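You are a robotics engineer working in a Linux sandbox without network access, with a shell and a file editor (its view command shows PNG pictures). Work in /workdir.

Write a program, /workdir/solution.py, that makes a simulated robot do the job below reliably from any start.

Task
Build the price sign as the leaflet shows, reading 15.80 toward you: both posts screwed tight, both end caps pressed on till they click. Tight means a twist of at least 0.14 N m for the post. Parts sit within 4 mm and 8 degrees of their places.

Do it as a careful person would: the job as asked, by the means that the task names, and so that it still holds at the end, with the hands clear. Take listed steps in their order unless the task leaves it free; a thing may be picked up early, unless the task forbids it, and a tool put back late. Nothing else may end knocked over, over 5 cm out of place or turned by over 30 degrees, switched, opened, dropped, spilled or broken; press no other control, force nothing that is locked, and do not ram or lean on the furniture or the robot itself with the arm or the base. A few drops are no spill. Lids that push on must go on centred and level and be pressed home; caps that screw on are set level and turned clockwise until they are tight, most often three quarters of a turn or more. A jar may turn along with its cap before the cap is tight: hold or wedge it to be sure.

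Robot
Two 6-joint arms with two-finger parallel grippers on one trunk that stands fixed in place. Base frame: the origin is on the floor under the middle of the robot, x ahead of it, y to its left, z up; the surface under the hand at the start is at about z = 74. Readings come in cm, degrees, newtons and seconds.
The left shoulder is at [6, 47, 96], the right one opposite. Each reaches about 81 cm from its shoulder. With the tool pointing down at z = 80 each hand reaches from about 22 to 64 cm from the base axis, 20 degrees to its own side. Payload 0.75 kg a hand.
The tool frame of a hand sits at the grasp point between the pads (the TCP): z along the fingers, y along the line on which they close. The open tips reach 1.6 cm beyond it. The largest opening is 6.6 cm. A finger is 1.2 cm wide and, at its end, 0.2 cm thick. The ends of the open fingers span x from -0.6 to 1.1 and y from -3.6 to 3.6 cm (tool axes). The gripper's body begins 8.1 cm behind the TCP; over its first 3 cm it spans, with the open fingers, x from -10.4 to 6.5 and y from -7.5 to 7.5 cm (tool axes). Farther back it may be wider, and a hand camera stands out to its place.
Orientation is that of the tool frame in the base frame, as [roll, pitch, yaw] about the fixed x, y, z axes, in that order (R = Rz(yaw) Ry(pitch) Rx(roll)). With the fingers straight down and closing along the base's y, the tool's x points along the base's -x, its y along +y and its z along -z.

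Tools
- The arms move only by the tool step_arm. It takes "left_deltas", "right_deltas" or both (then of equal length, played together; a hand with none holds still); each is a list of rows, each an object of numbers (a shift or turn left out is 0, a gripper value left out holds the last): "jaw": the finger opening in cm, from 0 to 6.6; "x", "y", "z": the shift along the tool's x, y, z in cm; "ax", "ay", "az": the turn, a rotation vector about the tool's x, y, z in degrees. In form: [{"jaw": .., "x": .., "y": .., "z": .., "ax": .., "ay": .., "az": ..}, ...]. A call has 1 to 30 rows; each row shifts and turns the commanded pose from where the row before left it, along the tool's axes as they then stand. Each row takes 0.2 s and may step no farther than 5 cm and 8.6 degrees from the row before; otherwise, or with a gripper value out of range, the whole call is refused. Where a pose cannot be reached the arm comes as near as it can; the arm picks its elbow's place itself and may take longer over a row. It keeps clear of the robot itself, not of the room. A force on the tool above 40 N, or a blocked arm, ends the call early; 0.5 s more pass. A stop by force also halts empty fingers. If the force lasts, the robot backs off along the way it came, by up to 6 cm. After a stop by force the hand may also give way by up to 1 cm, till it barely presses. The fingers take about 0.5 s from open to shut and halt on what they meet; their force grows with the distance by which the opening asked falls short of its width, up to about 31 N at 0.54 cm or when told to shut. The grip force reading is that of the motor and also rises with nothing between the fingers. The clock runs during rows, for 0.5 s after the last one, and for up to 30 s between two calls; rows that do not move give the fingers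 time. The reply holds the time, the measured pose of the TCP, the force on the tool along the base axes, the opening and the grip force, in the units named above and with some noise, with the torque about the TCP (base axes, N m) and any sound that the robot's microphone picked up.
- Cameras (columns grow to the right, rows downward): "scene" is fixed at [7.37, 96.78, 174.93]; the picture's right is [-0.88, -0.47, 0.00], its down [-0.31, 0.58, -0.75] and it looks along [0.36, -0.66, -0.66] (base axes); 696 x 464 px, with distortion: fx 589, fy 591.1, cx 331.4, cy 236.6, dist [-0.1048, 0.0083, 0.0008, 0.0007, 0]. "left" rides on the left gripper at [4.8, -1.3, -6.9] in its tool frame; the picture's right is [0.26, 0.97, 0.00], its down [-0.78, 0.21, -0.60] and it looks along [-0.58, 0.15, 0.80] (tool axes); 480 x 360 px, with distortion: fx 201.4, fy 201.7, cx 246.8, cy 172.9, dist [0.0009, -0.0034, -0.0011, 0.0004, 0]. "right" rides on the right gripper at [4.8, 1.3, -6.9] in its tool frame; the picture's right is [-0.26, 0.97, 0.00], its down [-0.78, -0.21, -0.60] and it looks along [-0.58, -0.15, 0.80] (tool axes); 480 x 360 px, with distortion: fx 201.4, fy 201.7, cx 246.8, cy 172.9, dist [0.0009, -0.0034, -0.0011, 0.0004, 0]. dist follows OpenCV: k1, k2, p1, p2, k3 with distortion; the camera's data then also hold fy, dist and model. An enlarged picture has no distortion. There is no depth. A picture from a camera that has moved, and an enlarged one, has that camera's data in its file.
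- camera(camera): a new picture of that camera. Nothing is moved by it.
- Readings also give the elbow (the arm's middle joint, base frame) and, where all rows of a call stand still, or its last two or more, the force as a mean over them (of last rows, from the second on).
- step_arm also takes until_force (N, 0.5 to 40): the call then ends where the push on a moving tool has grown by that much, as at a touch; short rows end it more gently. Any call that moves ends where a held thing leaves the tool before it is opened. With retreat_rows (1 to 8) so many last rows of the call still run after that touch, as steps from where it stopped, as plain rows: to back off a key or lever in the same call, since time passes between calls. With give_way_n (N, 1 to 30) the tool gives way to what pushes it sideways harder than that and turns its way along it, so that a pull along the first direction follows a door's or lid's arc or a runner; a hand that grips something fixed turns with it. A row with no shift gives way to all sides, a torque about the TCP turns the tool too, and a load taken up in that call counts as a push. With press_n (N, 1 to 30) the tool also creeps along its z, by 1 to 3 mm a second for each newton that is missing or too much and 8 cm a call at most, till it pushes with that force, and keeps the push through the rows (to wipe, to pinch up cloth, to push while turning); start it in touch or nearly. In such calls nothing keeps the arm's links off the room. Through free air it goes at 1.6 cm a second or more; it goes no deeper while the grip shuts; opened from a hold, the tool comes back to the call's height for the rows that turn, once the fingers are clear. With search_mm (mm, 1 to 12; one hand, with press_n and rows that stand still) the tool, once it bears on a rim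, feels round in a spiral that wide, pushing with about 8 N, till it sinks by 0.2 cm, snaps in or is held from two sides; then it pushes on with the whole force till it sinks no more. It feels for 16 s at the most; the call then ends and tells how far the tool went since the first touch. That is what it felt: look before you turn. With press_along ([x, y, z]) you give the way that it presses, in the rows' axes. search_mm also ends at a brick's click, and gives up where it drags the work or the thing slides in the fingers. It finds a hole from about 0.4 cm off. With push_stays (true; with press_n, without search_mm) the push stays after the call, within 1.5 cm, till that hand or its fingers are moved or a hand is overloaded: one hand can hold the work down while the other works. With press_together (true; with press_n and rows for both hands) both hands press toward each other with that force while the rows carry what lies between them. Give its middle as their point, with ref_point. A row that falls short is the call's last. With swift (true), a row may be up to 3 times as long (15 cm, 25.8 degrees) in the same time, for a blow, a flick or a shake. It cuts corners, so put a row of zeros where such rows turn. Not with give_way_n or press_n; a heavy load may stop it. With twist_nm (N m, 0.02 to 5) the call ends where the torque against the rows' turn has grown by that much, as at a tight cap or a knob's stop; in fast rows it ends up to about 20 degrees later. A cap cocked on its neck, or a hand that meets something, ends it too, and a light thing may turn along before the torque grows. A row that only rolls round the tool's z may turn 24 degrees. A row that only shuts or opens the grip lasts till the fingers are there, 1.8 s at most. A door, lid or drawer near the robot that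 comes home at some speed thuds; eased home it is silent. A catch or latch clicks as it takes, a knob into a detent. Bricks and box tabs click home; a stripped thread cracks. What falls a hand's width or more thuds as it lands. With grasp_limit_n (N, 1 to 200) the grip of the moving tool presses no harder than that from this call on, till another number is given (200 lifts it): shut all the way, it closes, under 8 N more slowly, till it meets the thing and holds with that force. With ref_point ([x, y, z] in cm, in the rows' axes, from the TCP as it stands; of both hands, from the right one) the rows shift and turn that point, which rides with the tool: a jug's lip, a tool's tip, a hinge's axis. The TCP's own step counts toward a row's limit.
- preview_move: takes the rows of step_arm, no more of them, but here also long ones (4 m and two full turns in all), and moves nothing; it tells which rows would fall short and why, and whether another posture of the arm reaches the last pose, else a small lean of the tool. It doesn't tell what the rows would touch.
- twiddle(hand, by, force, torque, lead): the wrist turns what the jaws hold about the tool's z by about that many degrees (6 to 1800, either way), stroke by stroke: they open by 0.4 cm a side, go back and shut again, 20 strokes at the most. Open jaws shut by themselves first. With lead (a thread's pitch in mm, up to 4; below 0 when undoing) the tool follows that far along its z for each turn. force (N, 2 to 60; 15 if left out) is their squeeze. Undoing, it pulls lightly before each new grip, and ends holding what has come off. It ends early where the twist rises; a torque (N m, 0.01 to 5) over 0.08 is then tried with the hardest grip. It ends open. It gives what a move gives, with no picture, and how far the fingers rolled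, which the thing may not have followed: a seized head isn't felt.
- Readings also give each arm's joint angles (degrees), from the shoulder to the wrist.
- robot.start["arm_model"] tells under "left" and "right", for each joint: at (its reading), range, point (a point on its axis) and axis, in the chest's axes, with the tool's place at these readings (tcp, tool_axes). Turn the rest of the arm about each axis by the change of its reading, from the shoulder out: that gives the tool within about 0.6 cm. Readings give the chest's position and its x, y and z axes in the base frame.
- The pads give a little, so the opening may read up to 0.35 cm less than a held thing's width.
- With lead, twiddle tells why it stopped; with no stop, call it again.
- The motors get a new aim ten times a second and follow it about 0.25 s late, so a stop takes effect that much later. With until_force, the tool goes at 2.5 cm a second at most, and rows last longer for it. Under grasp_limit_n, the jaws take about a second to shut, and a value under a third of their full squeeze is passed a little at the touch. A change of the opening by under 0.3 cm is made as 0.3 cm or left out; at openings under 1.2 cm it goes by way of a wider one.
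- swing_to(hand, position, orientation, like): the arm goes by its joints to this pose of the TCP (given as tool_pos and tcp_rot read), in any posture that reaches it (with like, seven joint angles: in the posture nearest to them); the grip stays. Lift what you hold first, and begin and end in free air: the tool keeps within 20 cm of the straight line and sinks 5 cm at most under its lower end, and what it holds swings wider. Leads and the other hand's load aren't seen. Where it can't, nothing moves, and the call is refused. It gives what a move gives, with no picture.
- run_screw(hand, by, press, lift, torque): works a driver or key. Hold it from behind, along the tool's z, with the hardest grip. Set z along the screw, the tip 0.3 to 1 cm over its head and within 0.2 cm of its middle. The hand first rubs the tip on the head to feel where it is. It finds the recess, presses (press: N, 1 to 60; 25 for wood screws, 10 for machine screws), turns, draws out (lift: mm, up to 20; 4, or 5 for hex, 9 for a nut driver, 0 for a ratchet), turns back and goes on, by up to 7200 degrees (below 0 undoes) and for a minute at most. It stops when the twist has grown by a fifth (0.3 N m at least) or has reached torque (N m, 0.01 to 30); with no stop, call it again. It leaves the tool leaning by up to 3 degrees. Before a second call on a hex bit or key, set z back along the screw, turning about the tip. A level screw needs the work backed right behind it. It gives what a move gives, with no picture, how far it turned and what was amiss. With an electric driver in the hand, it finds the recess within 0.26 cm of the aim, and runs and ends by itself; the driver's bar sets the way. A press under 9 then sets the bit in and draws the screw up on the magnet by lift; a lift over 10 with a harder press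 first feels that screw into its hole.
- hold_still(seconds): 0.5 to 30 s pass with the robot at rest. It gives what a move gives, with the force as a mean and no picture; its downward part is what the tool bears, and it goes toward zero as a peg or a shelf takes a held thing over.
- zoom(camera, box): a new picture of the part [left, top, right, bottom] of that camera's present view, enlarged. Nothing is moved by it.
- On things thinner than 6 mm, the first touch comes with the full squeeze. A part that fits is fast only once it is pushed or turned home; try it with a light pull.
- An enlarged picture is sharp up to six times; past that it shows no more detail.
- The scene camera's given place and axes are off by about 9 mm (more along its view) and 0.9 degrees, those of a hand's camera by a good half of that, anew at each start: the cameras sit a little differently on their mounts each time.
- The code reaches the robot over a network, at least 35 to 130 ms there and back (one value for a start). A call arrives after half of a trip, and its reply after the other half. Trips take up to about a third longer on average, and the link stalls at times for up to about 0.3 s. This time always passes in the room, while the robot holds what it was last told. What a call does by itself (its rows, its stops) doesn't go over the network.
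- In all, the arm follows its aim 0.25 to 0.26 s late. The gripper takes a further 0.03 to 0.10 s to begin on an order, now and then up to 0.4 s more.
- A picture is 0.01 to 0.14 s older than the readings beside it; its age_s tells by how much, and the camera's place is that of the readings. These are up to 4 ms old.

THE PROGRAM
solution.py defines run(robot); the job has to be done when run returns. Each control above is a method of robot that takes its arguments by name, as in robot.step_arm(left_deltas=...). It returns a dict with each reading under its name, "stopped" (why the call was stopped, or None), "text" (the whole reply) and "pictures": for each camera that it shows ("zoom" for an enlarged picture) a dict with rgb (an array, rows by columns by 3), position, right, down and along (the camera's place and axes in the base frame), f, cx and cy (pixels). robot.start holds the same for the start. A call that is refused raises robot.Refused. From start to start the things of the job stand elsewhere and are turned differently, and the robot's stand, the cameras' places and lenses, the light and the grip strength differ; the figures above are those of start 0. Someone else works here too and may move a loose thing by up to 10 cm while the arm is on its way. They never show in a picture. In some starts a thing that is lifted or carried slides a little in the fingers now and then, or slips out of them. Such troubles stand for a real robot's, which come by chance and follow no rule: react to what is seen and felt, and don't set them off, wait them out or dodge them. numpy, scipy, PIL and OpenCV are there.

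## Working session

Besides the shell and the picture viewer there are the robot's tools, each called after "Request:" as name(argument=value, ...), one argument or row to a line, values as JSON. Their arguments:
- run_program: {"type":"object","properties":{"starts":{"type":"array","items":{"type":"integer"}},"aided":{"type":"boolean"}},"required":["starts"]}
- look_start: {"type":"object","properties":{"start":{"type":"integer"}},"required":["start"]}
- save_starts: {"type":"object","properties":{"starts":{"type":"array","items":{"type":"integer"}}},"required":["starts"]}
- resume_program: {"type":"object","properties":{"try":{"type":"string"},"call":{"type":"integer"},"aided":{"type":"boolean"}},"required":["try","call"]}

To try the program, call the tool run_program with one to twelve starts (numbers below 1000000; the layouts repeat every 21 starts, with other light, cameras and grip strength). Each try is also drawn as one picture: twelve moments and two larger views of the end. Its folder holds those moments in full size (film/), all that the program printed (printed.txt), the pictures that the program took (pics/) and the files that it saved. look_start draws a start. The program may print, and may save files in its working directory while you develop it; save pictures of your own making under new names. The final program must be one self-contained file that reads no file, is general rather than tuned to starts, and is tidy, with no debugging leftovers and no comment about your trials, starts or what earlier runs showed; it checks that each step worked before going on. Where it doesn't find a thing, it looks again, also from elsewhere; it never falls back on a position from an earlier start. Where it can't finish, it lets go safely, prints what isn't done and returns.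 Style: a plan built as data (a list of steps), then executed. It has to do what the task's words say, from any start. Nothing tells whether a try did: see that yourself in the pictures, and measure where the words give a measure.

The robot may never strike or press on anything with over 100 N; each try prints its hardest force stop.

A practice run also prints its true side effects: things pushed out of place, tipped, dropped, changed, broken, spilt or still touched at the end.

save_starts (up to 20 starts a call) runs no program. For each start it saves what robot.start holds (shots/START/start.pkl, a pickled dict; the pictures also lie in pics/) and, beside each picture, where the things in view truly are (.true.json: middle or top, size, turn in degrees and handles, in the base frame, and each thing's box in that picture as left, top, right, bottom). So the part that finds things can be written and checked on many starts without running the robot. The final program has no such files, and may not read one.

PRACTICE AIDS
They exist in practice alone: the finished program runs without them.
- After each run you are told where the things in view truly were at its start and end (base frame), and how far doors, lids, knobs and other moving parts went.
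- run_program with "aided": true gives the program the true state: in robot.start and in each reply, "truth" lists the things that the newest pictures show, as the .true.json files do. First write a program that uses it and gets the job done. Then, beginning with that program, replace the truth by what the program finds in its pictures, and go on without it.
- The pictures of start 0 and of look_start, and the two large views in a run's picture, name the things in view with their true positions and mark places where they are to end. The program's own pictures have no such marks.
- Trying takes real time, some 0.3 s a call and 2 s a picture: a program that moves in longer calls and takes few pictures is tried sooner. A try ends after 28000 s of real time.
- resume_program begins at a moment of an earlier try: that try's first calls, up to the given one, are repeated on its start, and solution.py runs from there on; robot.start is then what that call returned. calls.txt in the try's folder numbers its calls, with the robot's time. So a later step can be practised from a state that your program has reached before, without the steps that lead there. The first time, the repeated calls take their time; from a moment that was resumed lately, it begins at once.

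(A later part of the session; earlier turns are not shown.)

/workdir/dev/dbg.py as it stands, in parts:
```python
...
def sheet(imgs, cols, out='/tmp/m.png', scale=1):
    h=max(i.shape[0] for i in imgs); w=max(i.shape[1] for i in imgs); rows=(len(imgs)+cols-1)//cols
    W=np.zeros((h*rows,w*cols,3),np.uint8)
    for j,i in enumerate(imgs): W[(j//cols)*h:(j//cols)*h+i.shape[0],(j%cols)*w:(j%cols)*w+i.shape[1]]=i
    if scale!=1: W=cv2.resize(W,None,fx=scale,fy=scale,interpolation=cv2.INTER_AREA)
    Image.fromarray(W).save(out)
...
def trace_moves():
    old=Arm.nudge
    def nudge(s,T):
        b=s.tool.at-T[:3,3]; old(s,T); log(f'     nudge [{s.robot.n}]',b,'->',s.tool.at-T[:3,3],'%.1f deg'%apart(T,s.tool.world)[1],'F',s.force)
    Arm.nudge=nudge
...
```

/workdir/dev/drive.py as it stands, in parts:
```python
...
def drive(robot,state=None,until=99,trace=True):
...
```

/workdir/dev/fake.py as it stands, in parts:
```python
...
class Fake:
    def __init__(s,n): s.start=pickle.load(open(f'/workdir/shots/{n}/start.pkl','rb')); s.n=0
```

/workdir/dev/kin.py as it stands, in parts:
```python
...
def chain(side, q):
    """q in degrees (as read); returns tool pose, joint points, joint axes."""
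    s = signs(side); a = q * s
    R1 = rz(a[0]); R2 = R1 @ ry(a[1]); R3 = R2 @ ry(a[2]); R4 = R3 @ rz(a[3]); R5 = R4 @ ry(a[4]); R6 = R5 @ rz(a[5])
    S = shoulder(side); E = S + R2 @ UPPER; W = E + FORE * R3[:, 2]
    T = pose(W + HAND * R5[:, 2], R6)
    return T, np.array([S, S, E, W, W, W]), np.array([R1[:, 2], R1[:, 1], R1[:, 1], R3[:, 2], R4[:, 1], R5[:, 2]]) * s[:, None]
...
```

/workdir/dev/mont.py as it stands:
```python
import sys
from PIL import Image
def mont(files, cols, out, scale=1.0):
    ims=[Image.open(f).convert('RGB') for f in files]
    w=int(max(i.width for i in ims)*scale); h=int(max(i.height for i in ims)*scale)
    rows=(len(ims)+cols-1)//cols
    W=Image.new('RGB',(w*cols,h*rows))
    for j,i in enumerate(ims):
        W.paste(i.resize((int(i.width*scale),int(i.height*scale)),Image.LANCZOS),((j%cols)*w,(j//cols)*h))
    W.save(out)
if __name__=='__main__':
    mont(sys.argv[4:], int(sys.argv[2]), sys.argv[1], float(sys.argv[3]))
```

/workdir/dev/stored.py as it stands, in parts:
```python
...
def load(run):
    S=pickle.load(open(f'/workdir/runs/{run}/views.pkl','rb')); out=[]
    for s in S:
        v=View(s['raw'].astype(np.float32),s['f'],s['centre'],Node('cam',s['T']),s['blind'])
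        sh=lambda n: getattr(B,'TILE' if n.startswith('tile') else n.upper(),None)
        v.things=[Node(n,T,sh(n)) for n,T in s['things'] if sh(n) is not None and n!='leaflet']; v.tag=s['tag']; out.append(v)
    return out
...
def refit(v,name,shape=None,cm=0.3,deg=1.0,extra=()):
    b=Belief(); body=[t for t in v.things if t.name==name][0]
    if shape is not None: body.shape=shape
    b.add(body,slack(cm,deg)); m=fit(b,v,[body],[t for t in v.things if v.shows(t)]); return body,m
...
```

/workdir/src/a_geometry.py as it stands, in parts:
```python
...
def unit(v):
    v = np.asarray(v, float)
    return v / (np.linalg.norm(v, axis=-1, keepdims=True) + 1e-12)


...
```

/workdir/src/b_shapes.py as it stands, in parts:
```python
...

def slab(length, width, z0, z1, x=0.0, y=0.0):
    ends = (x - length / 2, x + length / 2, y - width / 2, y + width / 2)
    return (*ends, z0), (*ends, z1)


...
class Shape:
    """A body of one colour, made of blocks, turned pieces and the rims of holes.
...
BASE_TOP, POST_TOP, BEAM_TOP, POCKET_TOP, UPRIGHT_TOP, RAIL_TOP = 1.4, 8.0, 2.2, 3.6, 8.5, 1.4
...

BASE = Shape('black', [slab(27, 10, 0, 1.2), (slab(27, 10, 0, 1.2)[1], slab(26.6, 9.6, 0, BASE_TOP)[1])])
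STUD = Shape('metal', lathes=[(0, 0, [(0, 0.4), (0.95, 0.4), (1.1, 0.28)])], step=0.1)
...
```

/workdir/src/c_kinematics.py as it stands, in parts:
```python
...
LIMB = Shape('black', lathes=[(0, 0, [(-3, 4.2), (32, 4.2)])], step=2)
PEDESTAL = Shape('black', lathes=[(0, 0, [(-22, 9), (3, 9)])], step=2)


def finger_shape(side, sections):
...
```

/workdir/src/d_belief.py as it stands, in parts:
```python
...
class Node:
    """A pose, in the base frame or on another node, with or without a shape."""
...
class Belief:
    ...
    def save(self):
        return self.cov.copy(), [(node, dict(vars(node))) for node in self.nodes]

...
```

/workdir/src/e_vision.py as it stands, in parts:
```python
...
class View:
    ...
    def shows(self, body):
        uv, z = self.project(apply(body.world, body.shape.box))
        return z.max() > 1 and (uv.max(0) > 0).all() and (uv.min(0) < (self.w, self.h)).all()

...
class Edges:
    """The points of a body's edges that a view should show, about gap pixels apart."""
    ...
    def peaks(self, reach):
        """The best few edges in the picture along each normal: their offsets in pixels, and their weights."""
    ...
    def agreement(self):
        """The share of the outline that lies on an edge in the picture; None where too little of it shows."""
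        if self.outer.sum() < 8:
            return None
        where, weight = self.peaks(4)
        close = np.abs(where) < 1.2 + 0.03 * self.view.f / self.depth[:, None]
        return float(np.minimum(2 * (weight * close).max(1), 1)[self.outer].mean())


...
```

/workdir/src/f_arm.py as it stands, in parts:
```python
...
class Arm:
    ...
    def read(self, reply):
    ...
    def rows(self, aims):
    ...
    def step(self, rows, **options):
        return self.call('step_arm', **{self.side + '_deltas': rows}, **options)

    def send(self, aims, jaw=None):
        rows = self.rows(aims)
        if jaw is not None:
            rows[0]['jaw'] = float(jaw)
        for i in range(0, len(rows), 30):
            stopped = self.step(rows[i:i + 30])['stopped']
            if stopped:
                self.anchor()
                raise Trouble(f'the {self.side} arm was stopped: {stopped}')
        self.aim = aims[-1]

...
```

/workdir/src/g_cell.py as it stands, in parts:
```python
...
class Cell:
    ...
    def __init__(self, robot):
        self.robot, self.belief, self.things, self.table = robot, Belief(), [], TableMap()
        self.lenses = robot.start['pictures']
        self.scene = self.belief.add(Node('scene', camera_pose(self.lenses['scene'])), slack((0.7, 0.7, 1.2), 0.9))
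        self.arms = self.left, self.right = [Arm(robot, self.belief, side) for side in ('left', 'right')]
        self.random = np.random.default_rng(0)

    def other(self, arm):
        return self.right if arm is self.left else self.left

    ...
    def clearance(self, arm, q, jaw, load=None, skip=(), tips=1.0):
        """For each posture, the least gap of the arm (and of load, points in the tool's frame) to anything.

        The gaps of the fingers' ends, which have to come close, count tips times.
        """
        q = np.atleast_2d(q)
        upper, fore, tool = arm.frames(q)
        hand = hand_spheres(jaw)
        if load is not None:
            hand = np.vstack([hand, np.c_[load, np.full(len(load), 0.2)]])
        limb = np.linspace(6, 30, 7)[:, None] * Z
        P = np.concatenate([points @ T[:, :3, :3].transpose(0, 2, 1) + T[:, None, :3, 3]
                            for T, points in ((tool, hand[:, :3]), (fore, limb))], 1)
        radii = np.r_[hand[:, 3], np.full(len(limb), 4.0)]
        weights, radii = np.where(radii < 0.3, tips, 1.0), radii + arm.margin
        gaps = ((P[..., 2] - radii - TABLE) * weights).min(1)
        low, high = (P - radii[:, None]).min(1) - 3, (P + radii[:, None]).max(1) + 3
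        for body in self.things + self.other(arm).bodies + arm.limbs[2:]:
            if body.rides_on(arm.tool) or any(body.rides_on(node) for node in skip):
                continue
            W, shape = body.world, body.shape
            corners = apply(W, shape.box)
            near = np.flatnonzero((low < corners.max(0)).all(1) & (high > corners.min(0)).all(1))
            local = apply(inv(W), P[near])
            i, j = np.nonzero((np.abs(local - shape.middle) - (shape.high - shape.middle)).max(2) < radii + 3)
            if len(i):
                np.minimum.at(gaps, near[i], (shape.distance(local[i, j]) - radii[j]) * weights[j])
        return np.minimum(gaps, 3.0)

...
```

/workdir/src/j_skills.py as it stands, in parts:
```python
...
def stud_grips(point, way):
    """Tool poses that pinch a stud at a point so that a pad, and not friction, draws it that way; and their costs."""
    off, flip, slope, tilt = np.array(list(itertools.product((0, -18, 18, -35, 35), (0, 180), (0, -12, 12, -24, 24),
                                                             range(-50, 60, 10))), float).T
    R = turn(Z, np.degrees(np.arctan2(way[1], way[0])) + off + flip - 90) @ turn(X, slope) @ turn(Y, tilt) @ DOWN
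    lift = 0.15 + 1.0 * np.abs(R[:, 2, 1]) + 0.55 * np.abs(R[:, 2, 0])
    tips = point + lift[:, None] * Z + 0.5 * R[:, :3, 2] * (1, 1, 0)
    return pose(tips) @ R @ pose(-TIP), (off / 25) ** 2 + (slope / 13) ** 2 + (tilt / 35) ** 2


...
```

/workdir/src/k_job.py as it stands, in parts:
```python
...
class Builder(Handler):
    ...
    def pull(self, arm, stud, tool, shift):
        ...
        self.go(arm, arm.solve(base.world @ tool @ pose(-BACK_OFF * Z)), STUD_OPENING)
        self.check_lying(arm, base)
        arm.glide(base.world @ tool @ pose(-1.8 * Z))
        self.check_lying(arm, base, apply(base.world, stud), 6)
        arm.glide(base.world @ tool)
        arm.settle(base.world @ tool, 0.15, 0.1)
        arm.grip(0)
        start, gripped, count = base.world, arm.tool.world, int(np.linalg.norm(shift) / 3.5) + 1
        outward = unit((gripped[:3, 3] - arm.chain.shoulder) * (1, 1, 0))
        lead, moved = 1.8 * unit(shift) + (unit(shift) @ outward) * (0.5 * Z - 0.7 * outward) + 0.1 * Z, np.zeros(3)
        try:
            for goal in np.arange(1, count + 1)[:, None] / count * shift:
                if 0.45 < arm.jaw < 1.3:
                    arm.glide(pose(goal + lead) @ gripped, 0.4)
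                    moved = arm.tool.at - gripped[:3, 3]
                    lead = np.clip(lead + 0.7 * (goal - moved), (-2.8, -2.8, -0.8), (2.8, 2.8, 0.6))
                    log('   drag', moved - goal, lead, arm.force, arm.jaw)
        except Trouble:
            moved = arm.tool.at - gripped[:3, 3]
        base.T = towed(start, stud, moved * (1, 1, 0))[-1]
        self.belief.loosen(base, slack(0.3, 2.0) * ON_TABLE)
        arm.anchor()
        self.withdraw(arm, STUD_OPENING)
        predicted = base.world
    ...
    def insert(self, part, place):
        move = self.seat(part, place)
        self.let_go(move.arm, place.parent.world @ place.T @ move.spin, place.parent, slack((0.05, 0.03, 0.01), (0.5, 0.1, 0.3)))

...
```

```bash
cd /workdir; python3 - <<'E'
import re
def sub(f,a,b):
    s=open(f).read(); assert a in s,(f,a); open(f,'w').write(s.replace(a,b,1))
sub('src/c_kinematics.py',"PEDESTAL = Shape('black', lathes=[(0, 0, [(-22, 9), (3, 9)])], step=2)\n","PEDESTAL = Shape('black', lathes=[(0, 0, [(-22, 9), (3, 9)])], step=2)\nTRUNK = Shape('black', [slab(30, 40, TABLE, 150, -5)], step=5)\n")
sub('src/g_cell.py',"        self.random = np","        self.trunk = Node('trunk', shape=TRUNK)\n        self.random = np")
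sub('src/g_cell.py',"self.other(arm).bodies + arm.limbs[2:]:","self.other(arm).bodies + [arm.limbs[2], self.trunk]:")
sub('src/f_arm.py',"""            stopped = self.step(rows[i:i + 30])['stopped']
            if stopped:
""","""            some = rows[i:i + 30]
            forecast = self.robot.preview_move(**{self.side + '_deltas': some})['text'] if len(rows) > 8 else ''
            stopped = forecast if 'fall short' in forecast else self.step(some)['stopped']
            if stopped:
""")
sub('src/k_job.py',"""        outward = unit((gripped[:3, 3] - arm.chain.shoulder) * (1, 1, 0))
        lead, moved = 1.8 * unit(shift) + (unit(shift) @ outward) * (0.5 * Z - 0.7 * outward) + 0.1 * Z, np.zeros(3)
""","""        out = (gripped[:3, 3] - arm.chain.shoulder) * (1, 1, 0)
        radial, sideways = unit(shift) @ unit(out), np.cross(Z, out) / 32
        lead = (unit(shift) @ sideways) * sideways + radial * (1.1 * unit(out) + 0.5 * Z) + 0.1 * Z
        moved = np.zeros(3)
""")
sub('src/k_job.py',"(-2.8, -2.8, -0.8), (2.8, 2.8, 0.6)","(-5, -5, -0.8), (5, 5, 0.6)")
sub('src/j_skills.py',"(0, -18, 18, -35, 35), (0, 180)","(0, -12, 12, -24, 24), (0, 180)")
sub('src/j_skills.py',"(off / 25) ** 2","(off / 16) ** 2")
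E
cat dev/t_pull.py; cat > solution.py <<'E'
import sys; sys.path.insert(0,'/workdir/dev')
from drive import *
def run(robot): drive(robot)
E
timeout 500 python3 dev/t_pull.py 0 1 3 4 5 15 18 2>&1 | cut -c1-400 | tail -20
```

```text
from t_plan import *
from k_job import *
for n,p in ((0,(60,5)),(6,(65,10)),(3,(60,-5)),(4,(55,10)),(7,(60,10)),(18,(55,15))):
    r=Fake(n); c=Builder(r); from_truth(c,layout(n)); c.table.known[(c.table.points[...,0]>23)&(c.table.points[...,0]<80)&(np.abs(c.table.points[...,1])<58)]=1
    c.things=[t for t in c.things if t.name not in('frame','rail','post','cap')]
    for a in c.arms: a.margin=0
    print(p,end=': ')
    for k in range(12):
        d,t=apart(c.base.world,WORK)
        if d<2+k/6 and t<3+k/3: break
        try: arm,stud,tool,shift=next_pull(c,c.base,[])
        except Trouble: print('NONE',end=''); break
        c.base.T=towed(c.base.world,stud,shift)[-1]
        print('%s%+.0f lean%.0f slope%.0f out%.1f (%.0f,%.0f,%.0f);'%(arm.side[0],stud[0],angle(tool[:3,2],-Z),abs(tool[2,1])*57,unit(shift)@unit((tool[:3,3]-arm.chain.shoulder)*(1,1,0)),*c.base.at[:2],heading(c.base.world)),end=' ')
    print()
(60, 5): l-9 lean23 slope12 out-0.8 (52,5,-52); l+9 lean51 slope12 out-0.6 (44,4,-91); l-9 lean10 slope0 out-0.6 (40,3,-74); r+9 lean20 slope0 out-0.8 (38,3,-88); 
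(65, 10): l-9 lean32 slope12 out-0.5 (61,5,-63); l-9 lean16 slope12 out-1.0 (50,11,-40); l+9 lean30 slope0 out-0.3 (43,7,-80); r+9 lean16 slope12 out-1.0 (39,3,-99); l-9 lean10 slope0 out-0.7 (38,3,-91); 
(60, -5): r+9 lean30 slope0 out-0.6 (55,-2,-119); l-9 lean31 slope23 out-0.8 (46,-4,-82); l-9 lean12 slope12 out-1.0 (41,4,-68); r+9 lean20 slope0 out-0.8 (38,3,-87); 
(55, 10): l+9 lean40 slope0 out-0.4 (47,4,-121); l-9 lean20 slope0 out-0.8 (39,3,-84); r+9 lean10 slope0 out-0.6 (38,3,-89); 
(60, 10): l-9 lean20 slope0 out-0.4 (56,4,-63); r+9 lean32 slope12 out-0.6 (48,9,-99); l-9 lean10 slope0 out-0.5 (42,4,-66); r+9 lean20 slope0 out-0.8 (38,3,-87); 
(55, 15): l+9 lean30 slope0 out-0.3 (47,6,-116); l-9 lean20 slope0 out-0.7 (40,3,-80); r+9 lean20 slope0 out-0.7 (38,3,-89); 
```

Request:
run_program(
  starts=[10,13],
  aided=true,
)

```text
start 10: the program crashed; ended at 587 s after 370 calls; force stops 0; side effects: ps post is still touched; picture: runs/032_start10/film.png
truly, at the start (base frame, cm): sign frame middle [50.5, -24.9, 79.5], turned -88.0 degrees; figure one tile middle [51.5, 26.9, 77.6], turned -90.0 degrees; figure five tile middle [58.5, 37.7, 77.6], turned -90.0 degrees; point tile middle [51.5, 32.3, 77.6], turned -90.0 degrees; figure eight tile middle [51.5, 43.1, 77.6], turned -90.0 degrees; figure zero tile middle [58.5, 43.1, 77.6], turned -90.0 degrees; top rail middle [58.1, -25.3, 75.4], turned 100.0 degrees; offer card middle [64.0, -25.0, 78.1], turned -90.0 degrees; post middle [32.4, 17.3, 75.2], turned 114.0 degrees; post middle [38.1, -9.6, 75.2], turned 55.0 degrees; end cap middle [44.2, 8.7, 75.1], turned 26.0 degrees; end cap middle [47.3, -5.0, 75.1], turned 51.0 degrees; sign base middle [60.0, 5.0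, 75.2], turned -90.0 degrees
truly, at the end (base frame, cm): sign frame middle [46.3, -41.7, 79.5], turned -48.0 degrees; figure one tile middle [51.5, 26.9, 77.6], turned -90.0 degrees; figure five tile middle [58.5, 37.7, 77.6], turned -90.0 degrees; point tile middle [51.5, 32.3, 77.6], turned -90.0 degrees; figure eight tile middle [51.5, 43.1, 77.6], turned -90.0 degrees; figure zero tile middle [58.5, 43.1, 77.6], turned -90.0 degrees; top rail middle [52.9, -34.4, 75.4], turned 133.0 degrees; offer card middle [64.0, -25.0, 78.1], turned -90.0 degrees; post middle [37.1, 12.7, 81.7], turned -175.0 degrees; post middle [34.6, -21.7, 78.8], turned -61.0 degrees; end cap middle [34.7, 35.3, 75.1], turned -154.0 degrees; end cap middle [36.7, -51.2, 75.1], turned -109.0 degrees; sign base middle [37.8, 3.7, 75.2], turned -85.0 degrees; figure nine tile middle [58.5, 26.9, 77.6], turned -90.0 degrees; figure three tile middle [51.5, 37.7, 77.6], turned -90.0 degrees; figure six tile middle [58.5, 32.3, 77.6], turned -90.0 degrees
Traceback (most recent call last):
  File "solution.py", line 3, in run
    def run(robot): drive(robot)
                    ~~~~~^^^^^^^
  File "/workdir/dev/drive.py", line 22, in drive
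    try: step.action(*step.arguments); break
         ~~~~~~~~~~~^^^^^^^^^^^^^^^^^
  File "/workdir/src/k_job.py", line 142, in screw
    move = self.seat(part, place)
  File "/workdir/src/k_job.py", line 94, in seat
    self.lower(move.arm, place, move.spin)
    ~~~~~~~~~~^^^^^^^^^^^^^^^^^^^^^^^^^^^^
  File "/workdir/src/j_skills.py", line 170, in lower
    self.sink(arm, height() + 0.3)
    ~~~~~~~~~^^^^^^^^^^^^^^^^^^^^^
  File "/workdir/src/j_skills.py", line 143, in sink
    arm.nudge(pose(-step * Z) @ start, 1.0)
    ~~~~~~~~~^^^^^^^^^^^^^^^^^^^^^^^^^^^^^^
TypeError: trace_moves.<locals>.nudge() takes 2 positional arguments but 3 were given

start 13: the program ran to its end; ended at 212 s after 114 calls; force stops 0; side effects: none; picture: runs/032_start13/film.png
truly, at the start (base frame, cm): sign frame middle [34.2, -18.2, 79.5], turned 90.0 degrees; figure one tile middle [46.5, 31.9, 77.6], turned -90.0 degrees; figure five tile middle [53.5, 42.7, 77.6], turned -90.0 degrees; point tile middle [46.5, 37.3, 77.6], turned -90.0 degrees; figure eight tile middle [46.5, 48.1, 77.6], turned -90.0 degrees; figure zero tile middle [53.5, 48.1, 77.6], turned -90.0 degrees; top rail middle [52.6, -23.6, 75.4], turned -93.0 degrees; offer card middle [59.0, -20.0, 78.1], turned -90.0 degrees; post middle [39.0, 15.7, 75.2], turned 173.0 degrees; post middle [43.4, -7.2, 75.2], turned 138.0 degrees; end cap middle [40.2, 31.5, 75.1], turned -167.0 degrees; end cap middle [32.0, 9.3, 75.1], turned -67.0 degrees; sign base middle [55.0, 10.0, 75.2], turned -90.0 degrees; figure nine tile middle [53.5, 31.9, 77.6], turned -90.0 degrees; figure six tile middle [53.5, 37.3, 77.6], turned -90.0 degrees; figure three tile middle [46.5, 42.7, 77.6], turned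 -90.0 degrees
truly, at the end (base frame, cm): sign frame middle [34.2, -18.2, 79.5], turned 90.0 degrees; figure one tile middle [46.5, 31.9, 77.6], turned -90.0 degrees; figure five tile middle [53.5, 42.7, 77.6], turned -90.0 degrees; point tile middle [46.5, 37.3, 77.6], turned -90.0 degrees; figure eight tile middle [46.5, 48.1, 77.6], turned -90.0 degrees; figure zero tile middle [53.5, 48.1, 77.6], turned -90.0 degrees; top rail middle [52.6, -23.6, 75.4], turned -93.0 degrees; offer card middle [59.0, -20.0, 78.1], turned -90.0 degrees; post middle [30.3, 49.1, 78.8], turned 45.0 degrees; post middle [43.4, -7.2, 75.2], turned 138.0 degrees; end cap middle [40.2, 31.5, 75.1], turned -167.0 degrees; end cap middle [36.1, -47.3, 75.1], turned 74.0 degrees; sign base middle [55.0, 10.0, 75.2], turned -90.0 degrees; figure nine tile middle [53.5, 31.9, 77.6], turned -90.0 degrees; figure three tile middle [46.5, 42.7, 77.6], turned -90.0 degrees
```

```bash
cd /workdir; sed -i 's/def nudge(s,T):/def nudge(s,T,*a):/; s/old(s,T); log/old(s,T,*a); log/' dev/dbg.py; ls runs/032_start10 runs/032_start13; tail -25 runs/032_start13/log.txt | cut -c1-220; echo; grep -E "^##|pull|drag|jaw|saved" runs/032_start10/log.txt | cut -c1-200; stat -c '%y %n' runs/032_start1*/s0.pkl runs/032_start1*/log.txt
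```

```text
runs/032_start10:
calls.txt
film
film.png
log.txt
pics
printed.txt
s0.pkl
s1.pkl
s2.pkl
s3.pkl
s4.pkl
s5.pkl
s6.pkl
s7.pkl
solution.py
v

runs/032_start13:
calls.txt
exit.pkl
film
film.png
log.txt
pics
printed.txt
s0.pkl
s1.pkl
s2.pkl
s3.pkl
solution.py
v
     glide [102] [-0.08  0.03  0.26] 0.3 deg F [-10.   -0.9  14.2]
     glide [104] [-0.12  0.03  0.03] 0.2 deg F [-3.5 -2.4 -8.4]
  v025 [105] left f197 0.1s  (2)
== saved s3 at call 105
## 3 make the post ready
  v026 [112] right f197 0.1s base:0.44 stud:0.56 post:0.63 (4)
  v027 [112] right f197 0.1s base:0.43 stud:0.56 post:0.64 (4)
  v028 [112] right f197 0.2s base:0.35 stud:0.60 post:0.64 (4)
     glide [113] [-0.08  0.01 -0.15] 0.3 deg F [2.5 3.3 3.9]
  v029 [114] right f350 0.1s post:0.43 (2)
  v030 [114] right f350 0.1s post:0.45 (2)
  v031 [114] right f350 0.1s post:0.48 (2)
), True)
    ~~~~~~~~~~^^^^^^^^^^^^^^^^^^^^^^^^^^^^^^^^^^^^^^^^^^^^^^^^^^^^^^^^^^^^^^^^^^^^^^^^^^^^^^^^^^^^^^^^^^^^^^^^
  File "/workdir/src/k_job.py", line 32, in stage
    self.pick(part, move)
    ~~~~~~~~~^^^^^^^^^^^^
  File "/workdir/src/j_skills.py", line 77, in pick
    self.check_lying(arm, part, tool(0)[:3, 3], 5)
    ~~~~~~~~~~~~~~~~^^^^^^^^^^^^^^^^^^^^^^^^^^^^^^
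  File "/workdir/src/j_skills.py", line 57, in check_lying
    raise Lost(part)
j_skills.Lost: the post is not where it was

== saved exit at call 114

== saved s0 at call 67
## 0 make the cap ready
   jaw 2.12 2.2 lean 0.2885954855866723 skew 0.0
== saved s1 at call 96
## 1 make the cap ready
   jaw 2.07 2.2 lean 7.521665402213873 skew 0.0
== saved s2 at call 123
## 2 make the post ready
   jaw 2.39 2.5 lean 37.785090202494324 skew 7.640055553807392e-15
== saved s3 at call 146
## 3 make the post ready
   jaw 2.39 2.5 lean 22.046371199965517 skew 0.0
== saved s4 at call 168
## 4 make the frame ready
   jaw 2.76 2.8 lean 0.20706788933405632 skew 0.0
== saved s5 at call 189
## 5 make the rail ready
   jaw 2.71 2.8 lean 7.7739160881759135 skew 1.210272543453695e-15
== saved s6 at call 209
## 6 draw the base within reach
   drag [-0.07  0.43  0.26] [-1.89 -1.79 -0.49] [27.5 -3.5 -5.4] 0.81
   drag [0.42 0.31 0.48] [-2.18 -2.   -0.8 ] [24.5  1.  -3.4] 0.76
  pull left -9.0 [-13.94  -1.26   0.  ] pred err [-0.04  1.04  0.   -0.    0.   -6.32] [56.19  4.87 74.  ] -72.46614229043625
   drag [-0.26 -0.53  0.22] [-2.04  1.66 -0.48] [28.7  4.6 -2.1] 0.81
   drag [ 0.54 -0.5   0.33] [-2.42  2.01 -0.71] [19.8 -2.6 -7.2] 0.76
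  pull right 9.0 [-13.92  -1.52   0.  ] pred err [-0.02  0.91  0.    0.    0.    5.58] [53.11  5.22 74.  ] -86.1321408425133
   drag [-0.28  0.26  0.02] [-1.69 -1.49 -0.27] [25.1 -3.5 -7.1] 0.67
  pull left -9.0 [-6.92 -1.05  0.  ] pred err [ 0.26  0.91  0.   -0.    0.   -5.98] [51.69  4.19 74.  ] -79.12965356208348
   drag [-0.33 -0.38  0.33] [-1.99  1.42 -0.53] [25.6  4.2 -8.4] 0.83
   drag [ 0.41 -0.12  0.55] [-2.28  1.5  -0.8 ] [22.9  0.6 -6.1] 0.76
  pull right 9.0 [-13.95  -1.23   0.  ] pred err [-0.13  0.86  0.    0.    0.    5.06] [48.01  4.03 74.  ] -96.95753664009321
   drag [-0.06  0.48  0.02] [-1.82 -1.41 -0.28] [22.7 -1.2 -1.8] 0.74
   drag [ 0.11  0.37 -0.07] [-1.9  -1.66 -0.23] [20.9  1.  -1.4] 0.74
   drag [-0.13 -0.14 -0.07] [-1.81 -1.56 -0.18] [18.2  2.1 -0.9] 0.74
   drag [-0.4  -0.56 -0.08] [-1.53 -1.17 -0.13] [17.  -3.7 -5.2] 0.74
  pull left -9.0 [-11.1   -0.97   0.  ] pred err [-0.27 -0.22  0.   -0.    0.   -1.7 ] [41.12  3.04 74.  ] -66.08888736657835
   drag [ 0.3  -0.7   0.06] [-2.26  1.26 -0.32] [26.7  4.  -5.9] 0.74
   drag [ 0.31 -0.3   0.07] [-2.47  1.47 -0.37] [19.9 -4.  -4.3] 0.76
  pull right 9.0 [-6.77 -0.81  0.  ] pred err [ 0.25 -0.15  0.    0.    0.    0.98] [37.21  2.64 74.  ] -83.13588340623735
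   drag [ 0.25  0.39 -0.  ] [ 1.16  1.29 -0.05] [  3.4 -22.  -11.1] 0.74
  pull left -9.0 [0.51 0.81 0.  ] pred err [ 0.06  0.03  0.    0.   -0.    0.15] [37.77  3.69 74.  ] -85.4813261108945
== saved s7 at call 351
## 7 screw a post tight
   jaw 2.39 2.5 lean 0.11478702883120745 skew 0.0
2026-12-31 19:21:23.014056125 +0000 runs/032_start10/s0.pkl
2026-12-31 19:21:15.873862350 +0000 runs/032_start13/s0.pkl
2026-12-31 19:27:47.666665518 +0000 runs/032_start10/log.txt
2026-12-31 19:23:08.007199387 +0000 runs/032_start13/log.txt
```

```bash
cd /workdir; grep -n -A32 "^## 6" runs/032_start10/log.txt | cut -c1-260 | sed -n 8,32p; rm -f /tmp/m.png; python3 dev/mont.py /tmp/m.png 2 1 runs/032_start13/v/026.jpg runs/032_start13/v/031.jpg
```

```text
133-     glide [224] [2.31 2.1  0.96] 2.8 deg F [24.5  1.  -3.4]
134-   drag [0.42 0.31 0.48] [-2.18 -2.   -0.8 ] [24.5  1.  -3.4] 0.76
135-  [226 step_arm] {} stopped in row 6 (left hand): the held thing left the tool; the commanded pose is now the  | ['time_s: 379.5']
136-     glide [230] [ 0.01 -0.08 -0.03] 0.2 deg F [12.4 -9.8 -6.9]
137-  v056 [231] left f197 0.1s stud:0.08 (3)
138-  pull left -9.0 [-13.94  -1.26   0.  ] pred err [-0.04  1.04  0.   -0.    0.   -6.32] [56.19  4.87 74.  ] -72.46614229043625
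139-  v057 [236] right f197 0.0s  (2)
140-     glide [237] [-0.5   0.34 -0.19] 0.6 deg F [-17.3 -10.7   5.7]
141-  v058 [238] right f368 0.0s  (2)
142-     glide [239] [-0.3   0.31  0.05] 0.3 deg F [-19.9 -12.7   7.5]
143-     nudge [240] [-0.3   0.31  0.05] -> [-0.3   0.34  0.05] 0.5 deg F [-19.3  -9.9   5.9]
144-     nudge [241] [-0.3   0.34  0.05] -> [-0.19  0.25  0.04] 0.3 deg F [-21.6 -10.1   7. ]
145-     nudge [242] [-0.19  0.25  0.04] -> [-0.12  0.2   0.01] 0.9 deg F [13.4  6.9  7.3]
146-     nudge [243] [-0.12  0.2   0.01] -> [-0.09 -0.04  0.07] 0.3 deg F [14.1  9.1 -7.6]
147-     glide [246] [ 1.96 -1.82  0.54] 2.8 deg F [28.7  4.6 -2.1]
148-   drag [-0.26 -0.53  0.22] [-2.04  1.66 -0.48] [28.7  4.6 -2.1] 0.81
149-     glide [248] [ 2.58 -2.16  0.81] 3.9 deg F [19.8 -2.6 -7.2]
150-   drag [ 0.54 -0.5   0.33] [-2.42  2.01 -0.71] [19.8 -2.6 -7.2] 0.76
151-  [250 step_arm] {} stopped in row 6 (right hand): the held thing left the tool; the commanded pose is now the | ['time_s: 414.0']
152-     glide [254] [-0.06 -0.04 -0.18] 0.3 deg F [12.9  9.5 -9.4]
153-  v059 [255] right f197 0.1s stud:0.22 (2)
154-  pull right 9.0 [-13.92  -1.52   0.  ] pred err [-0.02  0.91  0.    0.    0.    5.58] [53.11  5.22 74.  ] -86.1321408425133
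155-  v060 [260] left f197 0.1s stud:0.20 (4)
156-     glide [261] [0.05 0.09 0.06] 0.2 deg F [-14.4   9.    4.2]
157-  v061 [262] left f353 0.1s stud:0.05 (2)
```

View /tmp/m.png

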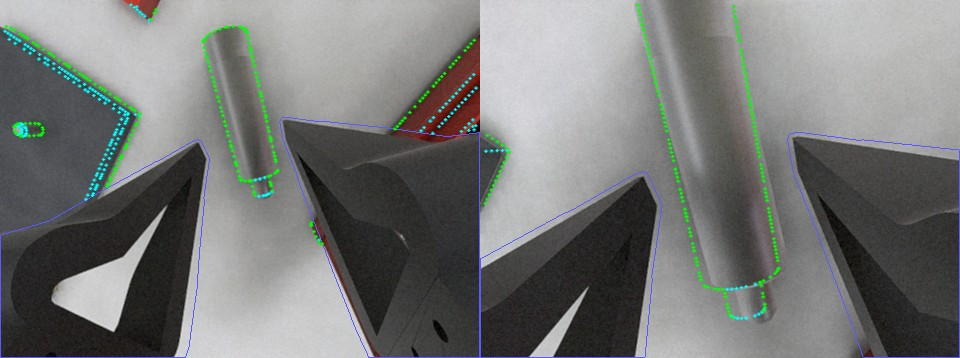

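```bash
cd /workdir; grep -vE "nudge|glide" runs/032_start13/log.txt | cut -c1-170 | head -48; rm -f /tmp/m.png; python3 dev/mont.py /tmp/m.png 3 0.8 runs/032_start13/v/00{8,9}.jpg runs/032_start13/v/01{0,1,2,3}.jpg
```

```text
  v001 [7] scene f551 0.6s tile1:0.68 card:0.37 flash:0.27 (18)
  v002 [14] left f197 0.2s base:0.71 stud:0.72 (14)
  v003 [17] left f197 0.2s stud:0.75 tile6:0.70 post:0.55 (14)
  v004 [22] left f197 0.1s  (2)
  v005 [25] left f197 0.1s tile8:0.75 (9)
  v006 [30] left f197 0.2s base:0.75 stud:0.67 stand:0.30 (8)
  v007 [33] left f197 0.2s card:0.15 flash:0.73 (6)
qerr [-0.03  0.17  0.2   0.3   0.65 -1.22  0.   -0.02 -0.04  0.   -0.06  0.  ] cam [ 4.8  -1.65 -6.89]
  v008 [44] right f197 0.4s base:0.47 stud:0.45 tile9:0.66 card:0.30 flash:0.66 frame:0.74 post:0.62 (11)
  v009 [47] right f197 0.3s stud:0.73 flash:0.00 rail:0.62 post:0.50 (9)
  v010 [52] right f197 0.2s card:0.34 flash:0.52 (10)
  v011 [55] right f197 0.1s card:0.66 (4)
  v012 [58] right f197 0.1s card:0.70 (6)
  v013 [61] right f197 0.2s stud:0.56 tile0:0.46 tile5:0.36 (8)
qerr [-0.11  0.7  -0.23  0.07  0.82 -1.5   0.   -0.02 -0.02  0.    0.22  0.  ] cam [ 4.54  1.44 -7.  ]
== saved s0 at call 61
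## 0 make the cap ready
== saved s1 at call 61
## 1 make the cap ready
  v014 [64] right f197 0.0s  (2)
  v015 [66] right f348 0.0s  (1)
   jaw 2.03 2.2 lean 14.766088624345507 skew 0.0
  v016 [72] right f197 0.0s cap:1.00 (2)
  v017 [77] right f197 0.0s cap:1.00 (1)
  v018 [79] right f197 0.0s cap:1.00 (1)
  v019 [84] right f197 0.0s  (1)
== saved s2 at call 84
## 2 make the post ready
  v020 [89] left f197 0.3s base:0.66 stud:0.68 stand:0.66 card:0.07 flash:0.53 (9)
  v021 [91] left f360 0.1s stud:0.68 (4)
   jaw 2.38 2.5 lean 44.6589046992676 skew 7.790718050265495e-15
  v022 [95] left f197 0.2s base:0.46 stand:0.54 card:0.69 flash:0.62 post:0.90 (8)
  v023 [98] left f197 0.1s post:0.86 (2)
  v024 [100] left f197 0.0s post:0.90 (1)
  v025 [105] left f197 0.1s  (2)
== saved s3 at call 105
## 3 make the post ready
  v026 [112] right f197 0.1s base:0.44 stud:0.56 post:0.63 (4)
  v027 [112] right f197 0.1s base:0.43 stud:0.56 post:0.64 (4)
  v028 [112] right f197 0.2s base:0.35 stud:0.60 post:0.64 (4)
  v029 [114] right f350 0.1s post:0.43 (2)
  v030 [114] right f350 0.1s post:0.45 (2)
  v031 [114] right f350 0.1s post:0.48 (2)
), True)
    ~~~~~~~~~~^^^^^^^^^^^^^^^^^^^^^^^^^^^^^^^^^^^^^^^^^^^^^^^^^^^^^^^^^^^^^^^^^^^^^^^^^^^^^^^^^^^^^^^^^^^^^^^^
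  File "/workdir/src/k_job.py", line 32, in stage
    self.pick(part, move)
    ~~~~~~~~~^^^^^^^^^^^^
```

View /tmp/m.png

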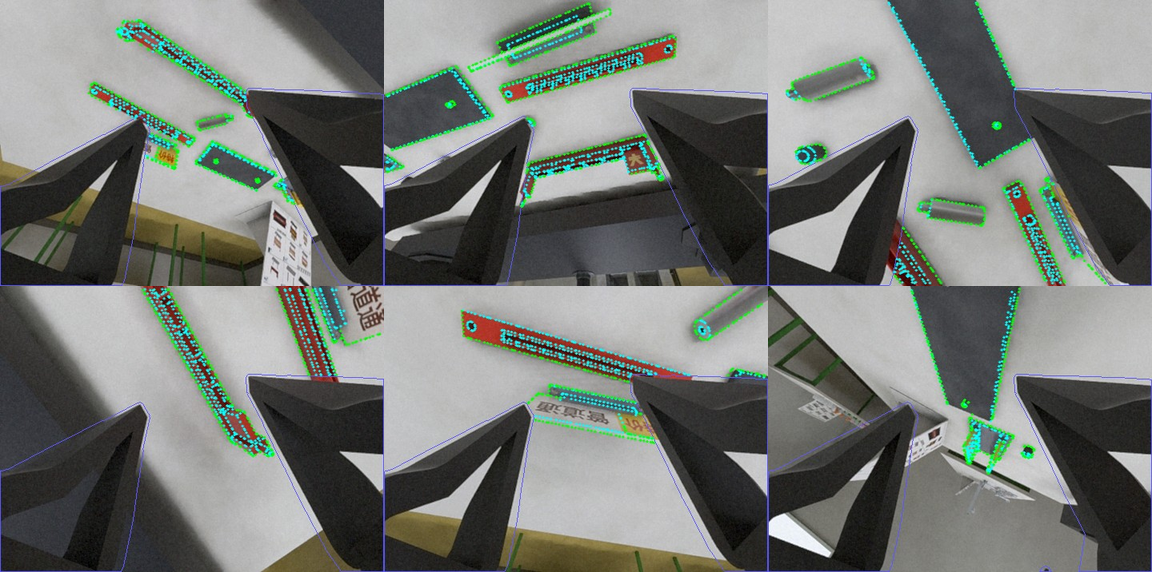

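```bash
cd /workdir; ls runs/032_start13/pics | tail -6; rm -f /tmp/m.png; python3 - <<'E'
from PIL import Image
import glob
f=sorted(glob.glob('/workdir/runs/032_start13/pics/*zoom*.png'))[-2]
a=Image.open(f).convert('RGB').crop((0,0,320,240)).resize((640,480),Image.BICUBIC)
b=Image.open('/workdir/runs/032_start13/v/026.jpg').crop((0,0,320,240)).resize((640,480),Image.BICUBIC)
W=Image.new('RGB',(1280,480)); W.paste(a,(0,0)); W.paste(b,(640,0)); W.save('/tmp/m.png'); print(f)
E
```

```text
127_zoom.json
127_zoom.png
136_zoom.json
136_zoom.png
138_zoom.json
138_zoom.png
/workdir/runs/032_start13/pics/136_zoom.png
```

View /tmp/m.png

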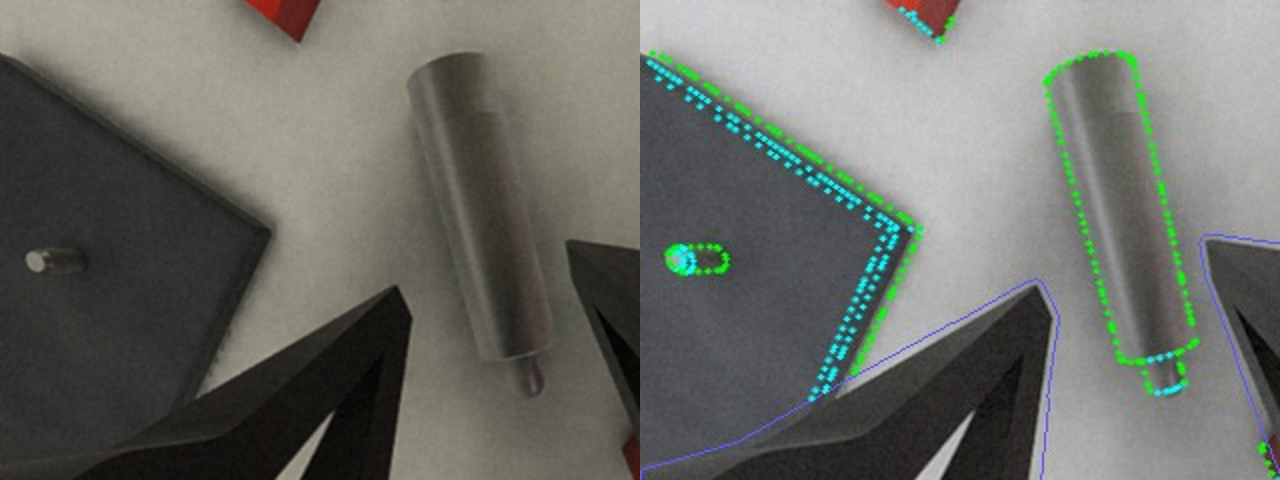

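```bash
cd /workdir; ls runs/*/views.pkl; cat > /tmp/t.py <<'E'
import sys; sys.path.insert(0,'/workdir/dev')
from stored import *
import glob,copy
def base(c,top=0.2,z0=0.0):
    return Shape('black',[(slab(27-2*c,10-2*c,z0,c)[0],slab(27,10,0,c+z0)[1])]*(c>0)+[slab(27,10,c+z0,1.4-top),(slab(27,10,0,1.4-top)[1],slab(27-2*top,10-2*top,0,1.4)[1])])
for name,sh in (('c0',base(0)),('c.2',base(.2)),('c.3',base(.3)),('c.3/.3',base(.3,.3)),('z.2',base(0,.2,.2)),('c.2z.2',base(.2,.2,.2))):
    out=[]
    for f in sorted(glob.glob('runs/*/views.pkl')):
        for v in load(f.split('/')[1]):
            b=[t for t in v.things if t.name=='base']
            if b and v.shows(b[0]) and np.linalg.norm(v.camera.at-b[0].at)<32:
                T=b[0].T; body,m=refit(v,'base',sh,0.1,0.3)
                if body in m:
                    e=Edges(v,body,[t for t in v.things if v.shows(t)]); w,wt=e.peaks(5); k=wt.argmax(1); d=w[np.arange(len(k)),k]*e.depth/v.f; ok=e.outer&(wt.max(1)>0.4)
                    low=ok&(e.local[:,2]<0.6); out.append((m[body],np.median(d[low]) if low.sum()>5 else np.nan,np.median(d[ok&~low]) if (ok&~low).sum()>5 else np.nan))
    out=np.array(out); print(name,len(out),np.nanmean(out,0),np.sqrt(np.nanmean(out**2,0)))
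E
timeout 550 python3 /tmp/t.py
```

```text
runs/013_start15/views.pkl
runs/026_start10/views.pkl
runs/027_start6/views.pkl
c0 2 [ 0.62 -0.03 -0.13] [0.65 0.03 0.13]
c.2 2 [ 0.64 -0.03 -0.09] [0.67 0.04 0.12]
c.3 2 [ 0.61  0.01 -0.  ] [0.65 0.02 0.  ]
c.3/.3 2 [ 0.65  0.01 -0.06] [0.68 0.02 0.1 ]
z.2 2 [ 0.64 -0.03 -0.09] [0.67 0.04 0.12]
c.2z.2 2 [0.63 0.03 0.02] [0.67 0.04 0.02]
```

```bash
cd /workdir; python3 - <<'E'
def sub(f,a,b):
    s=open(f).read(); assert a in s,(f,a); open(f,'w').write(s.replace(a,b,1))
sub('src/b_shapes.py',"BASE = Shape('black', [slab(27, 10, 0, 1.2), (slab(27, 10, 0, 1.2)[1], slab(26.6, 9.6, 0, BASE_TOP)[1])])",
"BASE = Shape('black', [*zip(slab(26.5, 9.5, 0, BASE_TOP), slab(27, 10, 0.25, 1.15)), slab(27, 10, 0.25, 1.15)])")
sub('src/b_shapes.py',"BASE = Shape('black', [*zip(slab(26.5, 9.5, 0, BASE_TOP), slab(27, 10, 0.25, 1.15)), slab(27, 10, 0.25, 1.15)])",
"BASE = Shape('black', [slab(27, 10, 0.25, 1.15), *zip(slab(26.5, 9.5, 0, 0.25)[:1] + slab(27, 10, 0.25, 1.15)[1:], slab(27, 10, 0.25, 1.15)[:1] + slab(26.5, 9.5, 0, BASE_TOP)[1:])])")
sub('src/b_shapes.py',"BASE = Shape('black', [slab(27, 10, 0.25, 1.15), *zip(slab(26.5, 9.5, 0, 0.25)[:1] + slab(27, 10, 0.25, 1.15)[1:], slab(27, 10, 0.25, 1.15)[:1] + slab(26.5, 9.5, 0, BASE_TOP)[1:])])",
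"BASE = Shape('black', [slab(27, 10, 0, 0.25, taper=-0.25), slab(27, 10, 0.25, 1.15), slab(27, 10, 1.15, BASE_TOP, taper=0.25)])")
sub('src/b_shapes.py','''def slab(length, width, z0, z1, x=0.0, y=0.0):
    ends = (x - length / 2, x + length / 2, y - width / 2, y + width / 2)
    return (*ends, z0), (*ends, z1)
''','''def slab(length, width, z0, z1, x=0.0, y=0.0, taper=0.0):
    """A block; its top is drawn in by taper, or its underside if that is negative."""
    return [(x - length / 2 + d, x + length / 2 - d, y - width / 2 + d, y + width / 2 - d, z)
            for z, d in ((z0, max(-taper, 0)), (z1, max(taper, 0)))]
''')
sub('src/e_vision.py',"        return float(np.minimum(2 * (weight * close).max(1), 1)[self.outer].mean())",
"        share = np.minimum(2 * (weight * close).max(1), 1)[self.outer].mean()\n        return float(share ** 0.6 if self.body.shape.colour == 'metal' else share)  # metal mirrors what is beside it")
E
cat > /tmp/t.py <<'E'
import sys,pickle; sys.path.insert(0,'/workdir/dev')
from dbg import *
ims=[]
for n in range(12):
    s=pickle.load(open(f'/workdir/shots/{n}/start.pkl','rb')); p=s['pictures']['scene']; im=p['rgb'].copy(); cv2.putText(im,str(n),(5,30),0,1,(0,255,0),2); ims.append(im)
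for n in range(20):
    s=pickle.load(open(f'/workdir/shots/{n}/start.pkl','rb')); p=s['pictures']['scene']; print(n,np.array(p['position']),round(p['f']),p['rgb'].shape[:2],end='; ')
sheet(ims,3,scale=0.72)
E
rm -f /tmp/m.png; python3 /tmp/t.py
```

```text
0 [  7.37  96.78 174.93] 589 (464, 696); 1 [  3.08 -52.69 201.63] 589 (464, 696); 2 [ 18.71  95.83 152.  ] 543 (464, 696); 3 [-17.87  97.33 217.31] 589 (464, 696); 4 [ 11.42  82.49 163.77] 514 (464, 696); 5 [  2.75  82.38 195.61] 589 (464, 696); 6 [ 31.52  91.95 144.84] 544 (464, 696); 7 [-13.54  58.49 167.73] 495 (464, 696); 8 [ 50.31 136.99 159.97] 589 (464, 696); 9 [-18.55 110.32 184.42] 589 (464, 696); 10 [ 20.62  66.4  169.62] 484 (464, 696); 11 [ 34.3   90.16 164.2 ] 514 (464, 696); 12 [ 18.28  93.37 159.8 ] 589 (464, 696); 13 [  5.83 118.24 185.14] 589 (464, 696); 14 [ 21.46  76.04 155.85] 461 (464, 696); 15 [  24.5  -103.52  157.11] 589 (464, 696); 16 [  9.17  73.58 160.14] 516 (464, 696); 17 [  3.76 -63.22 163.33] 540 (464, 696); 18 [  9.7   97.16 154.19] 522 (464, 696); 19 [ -1.84  95.39 191.05] 589 (464, 696); 
```

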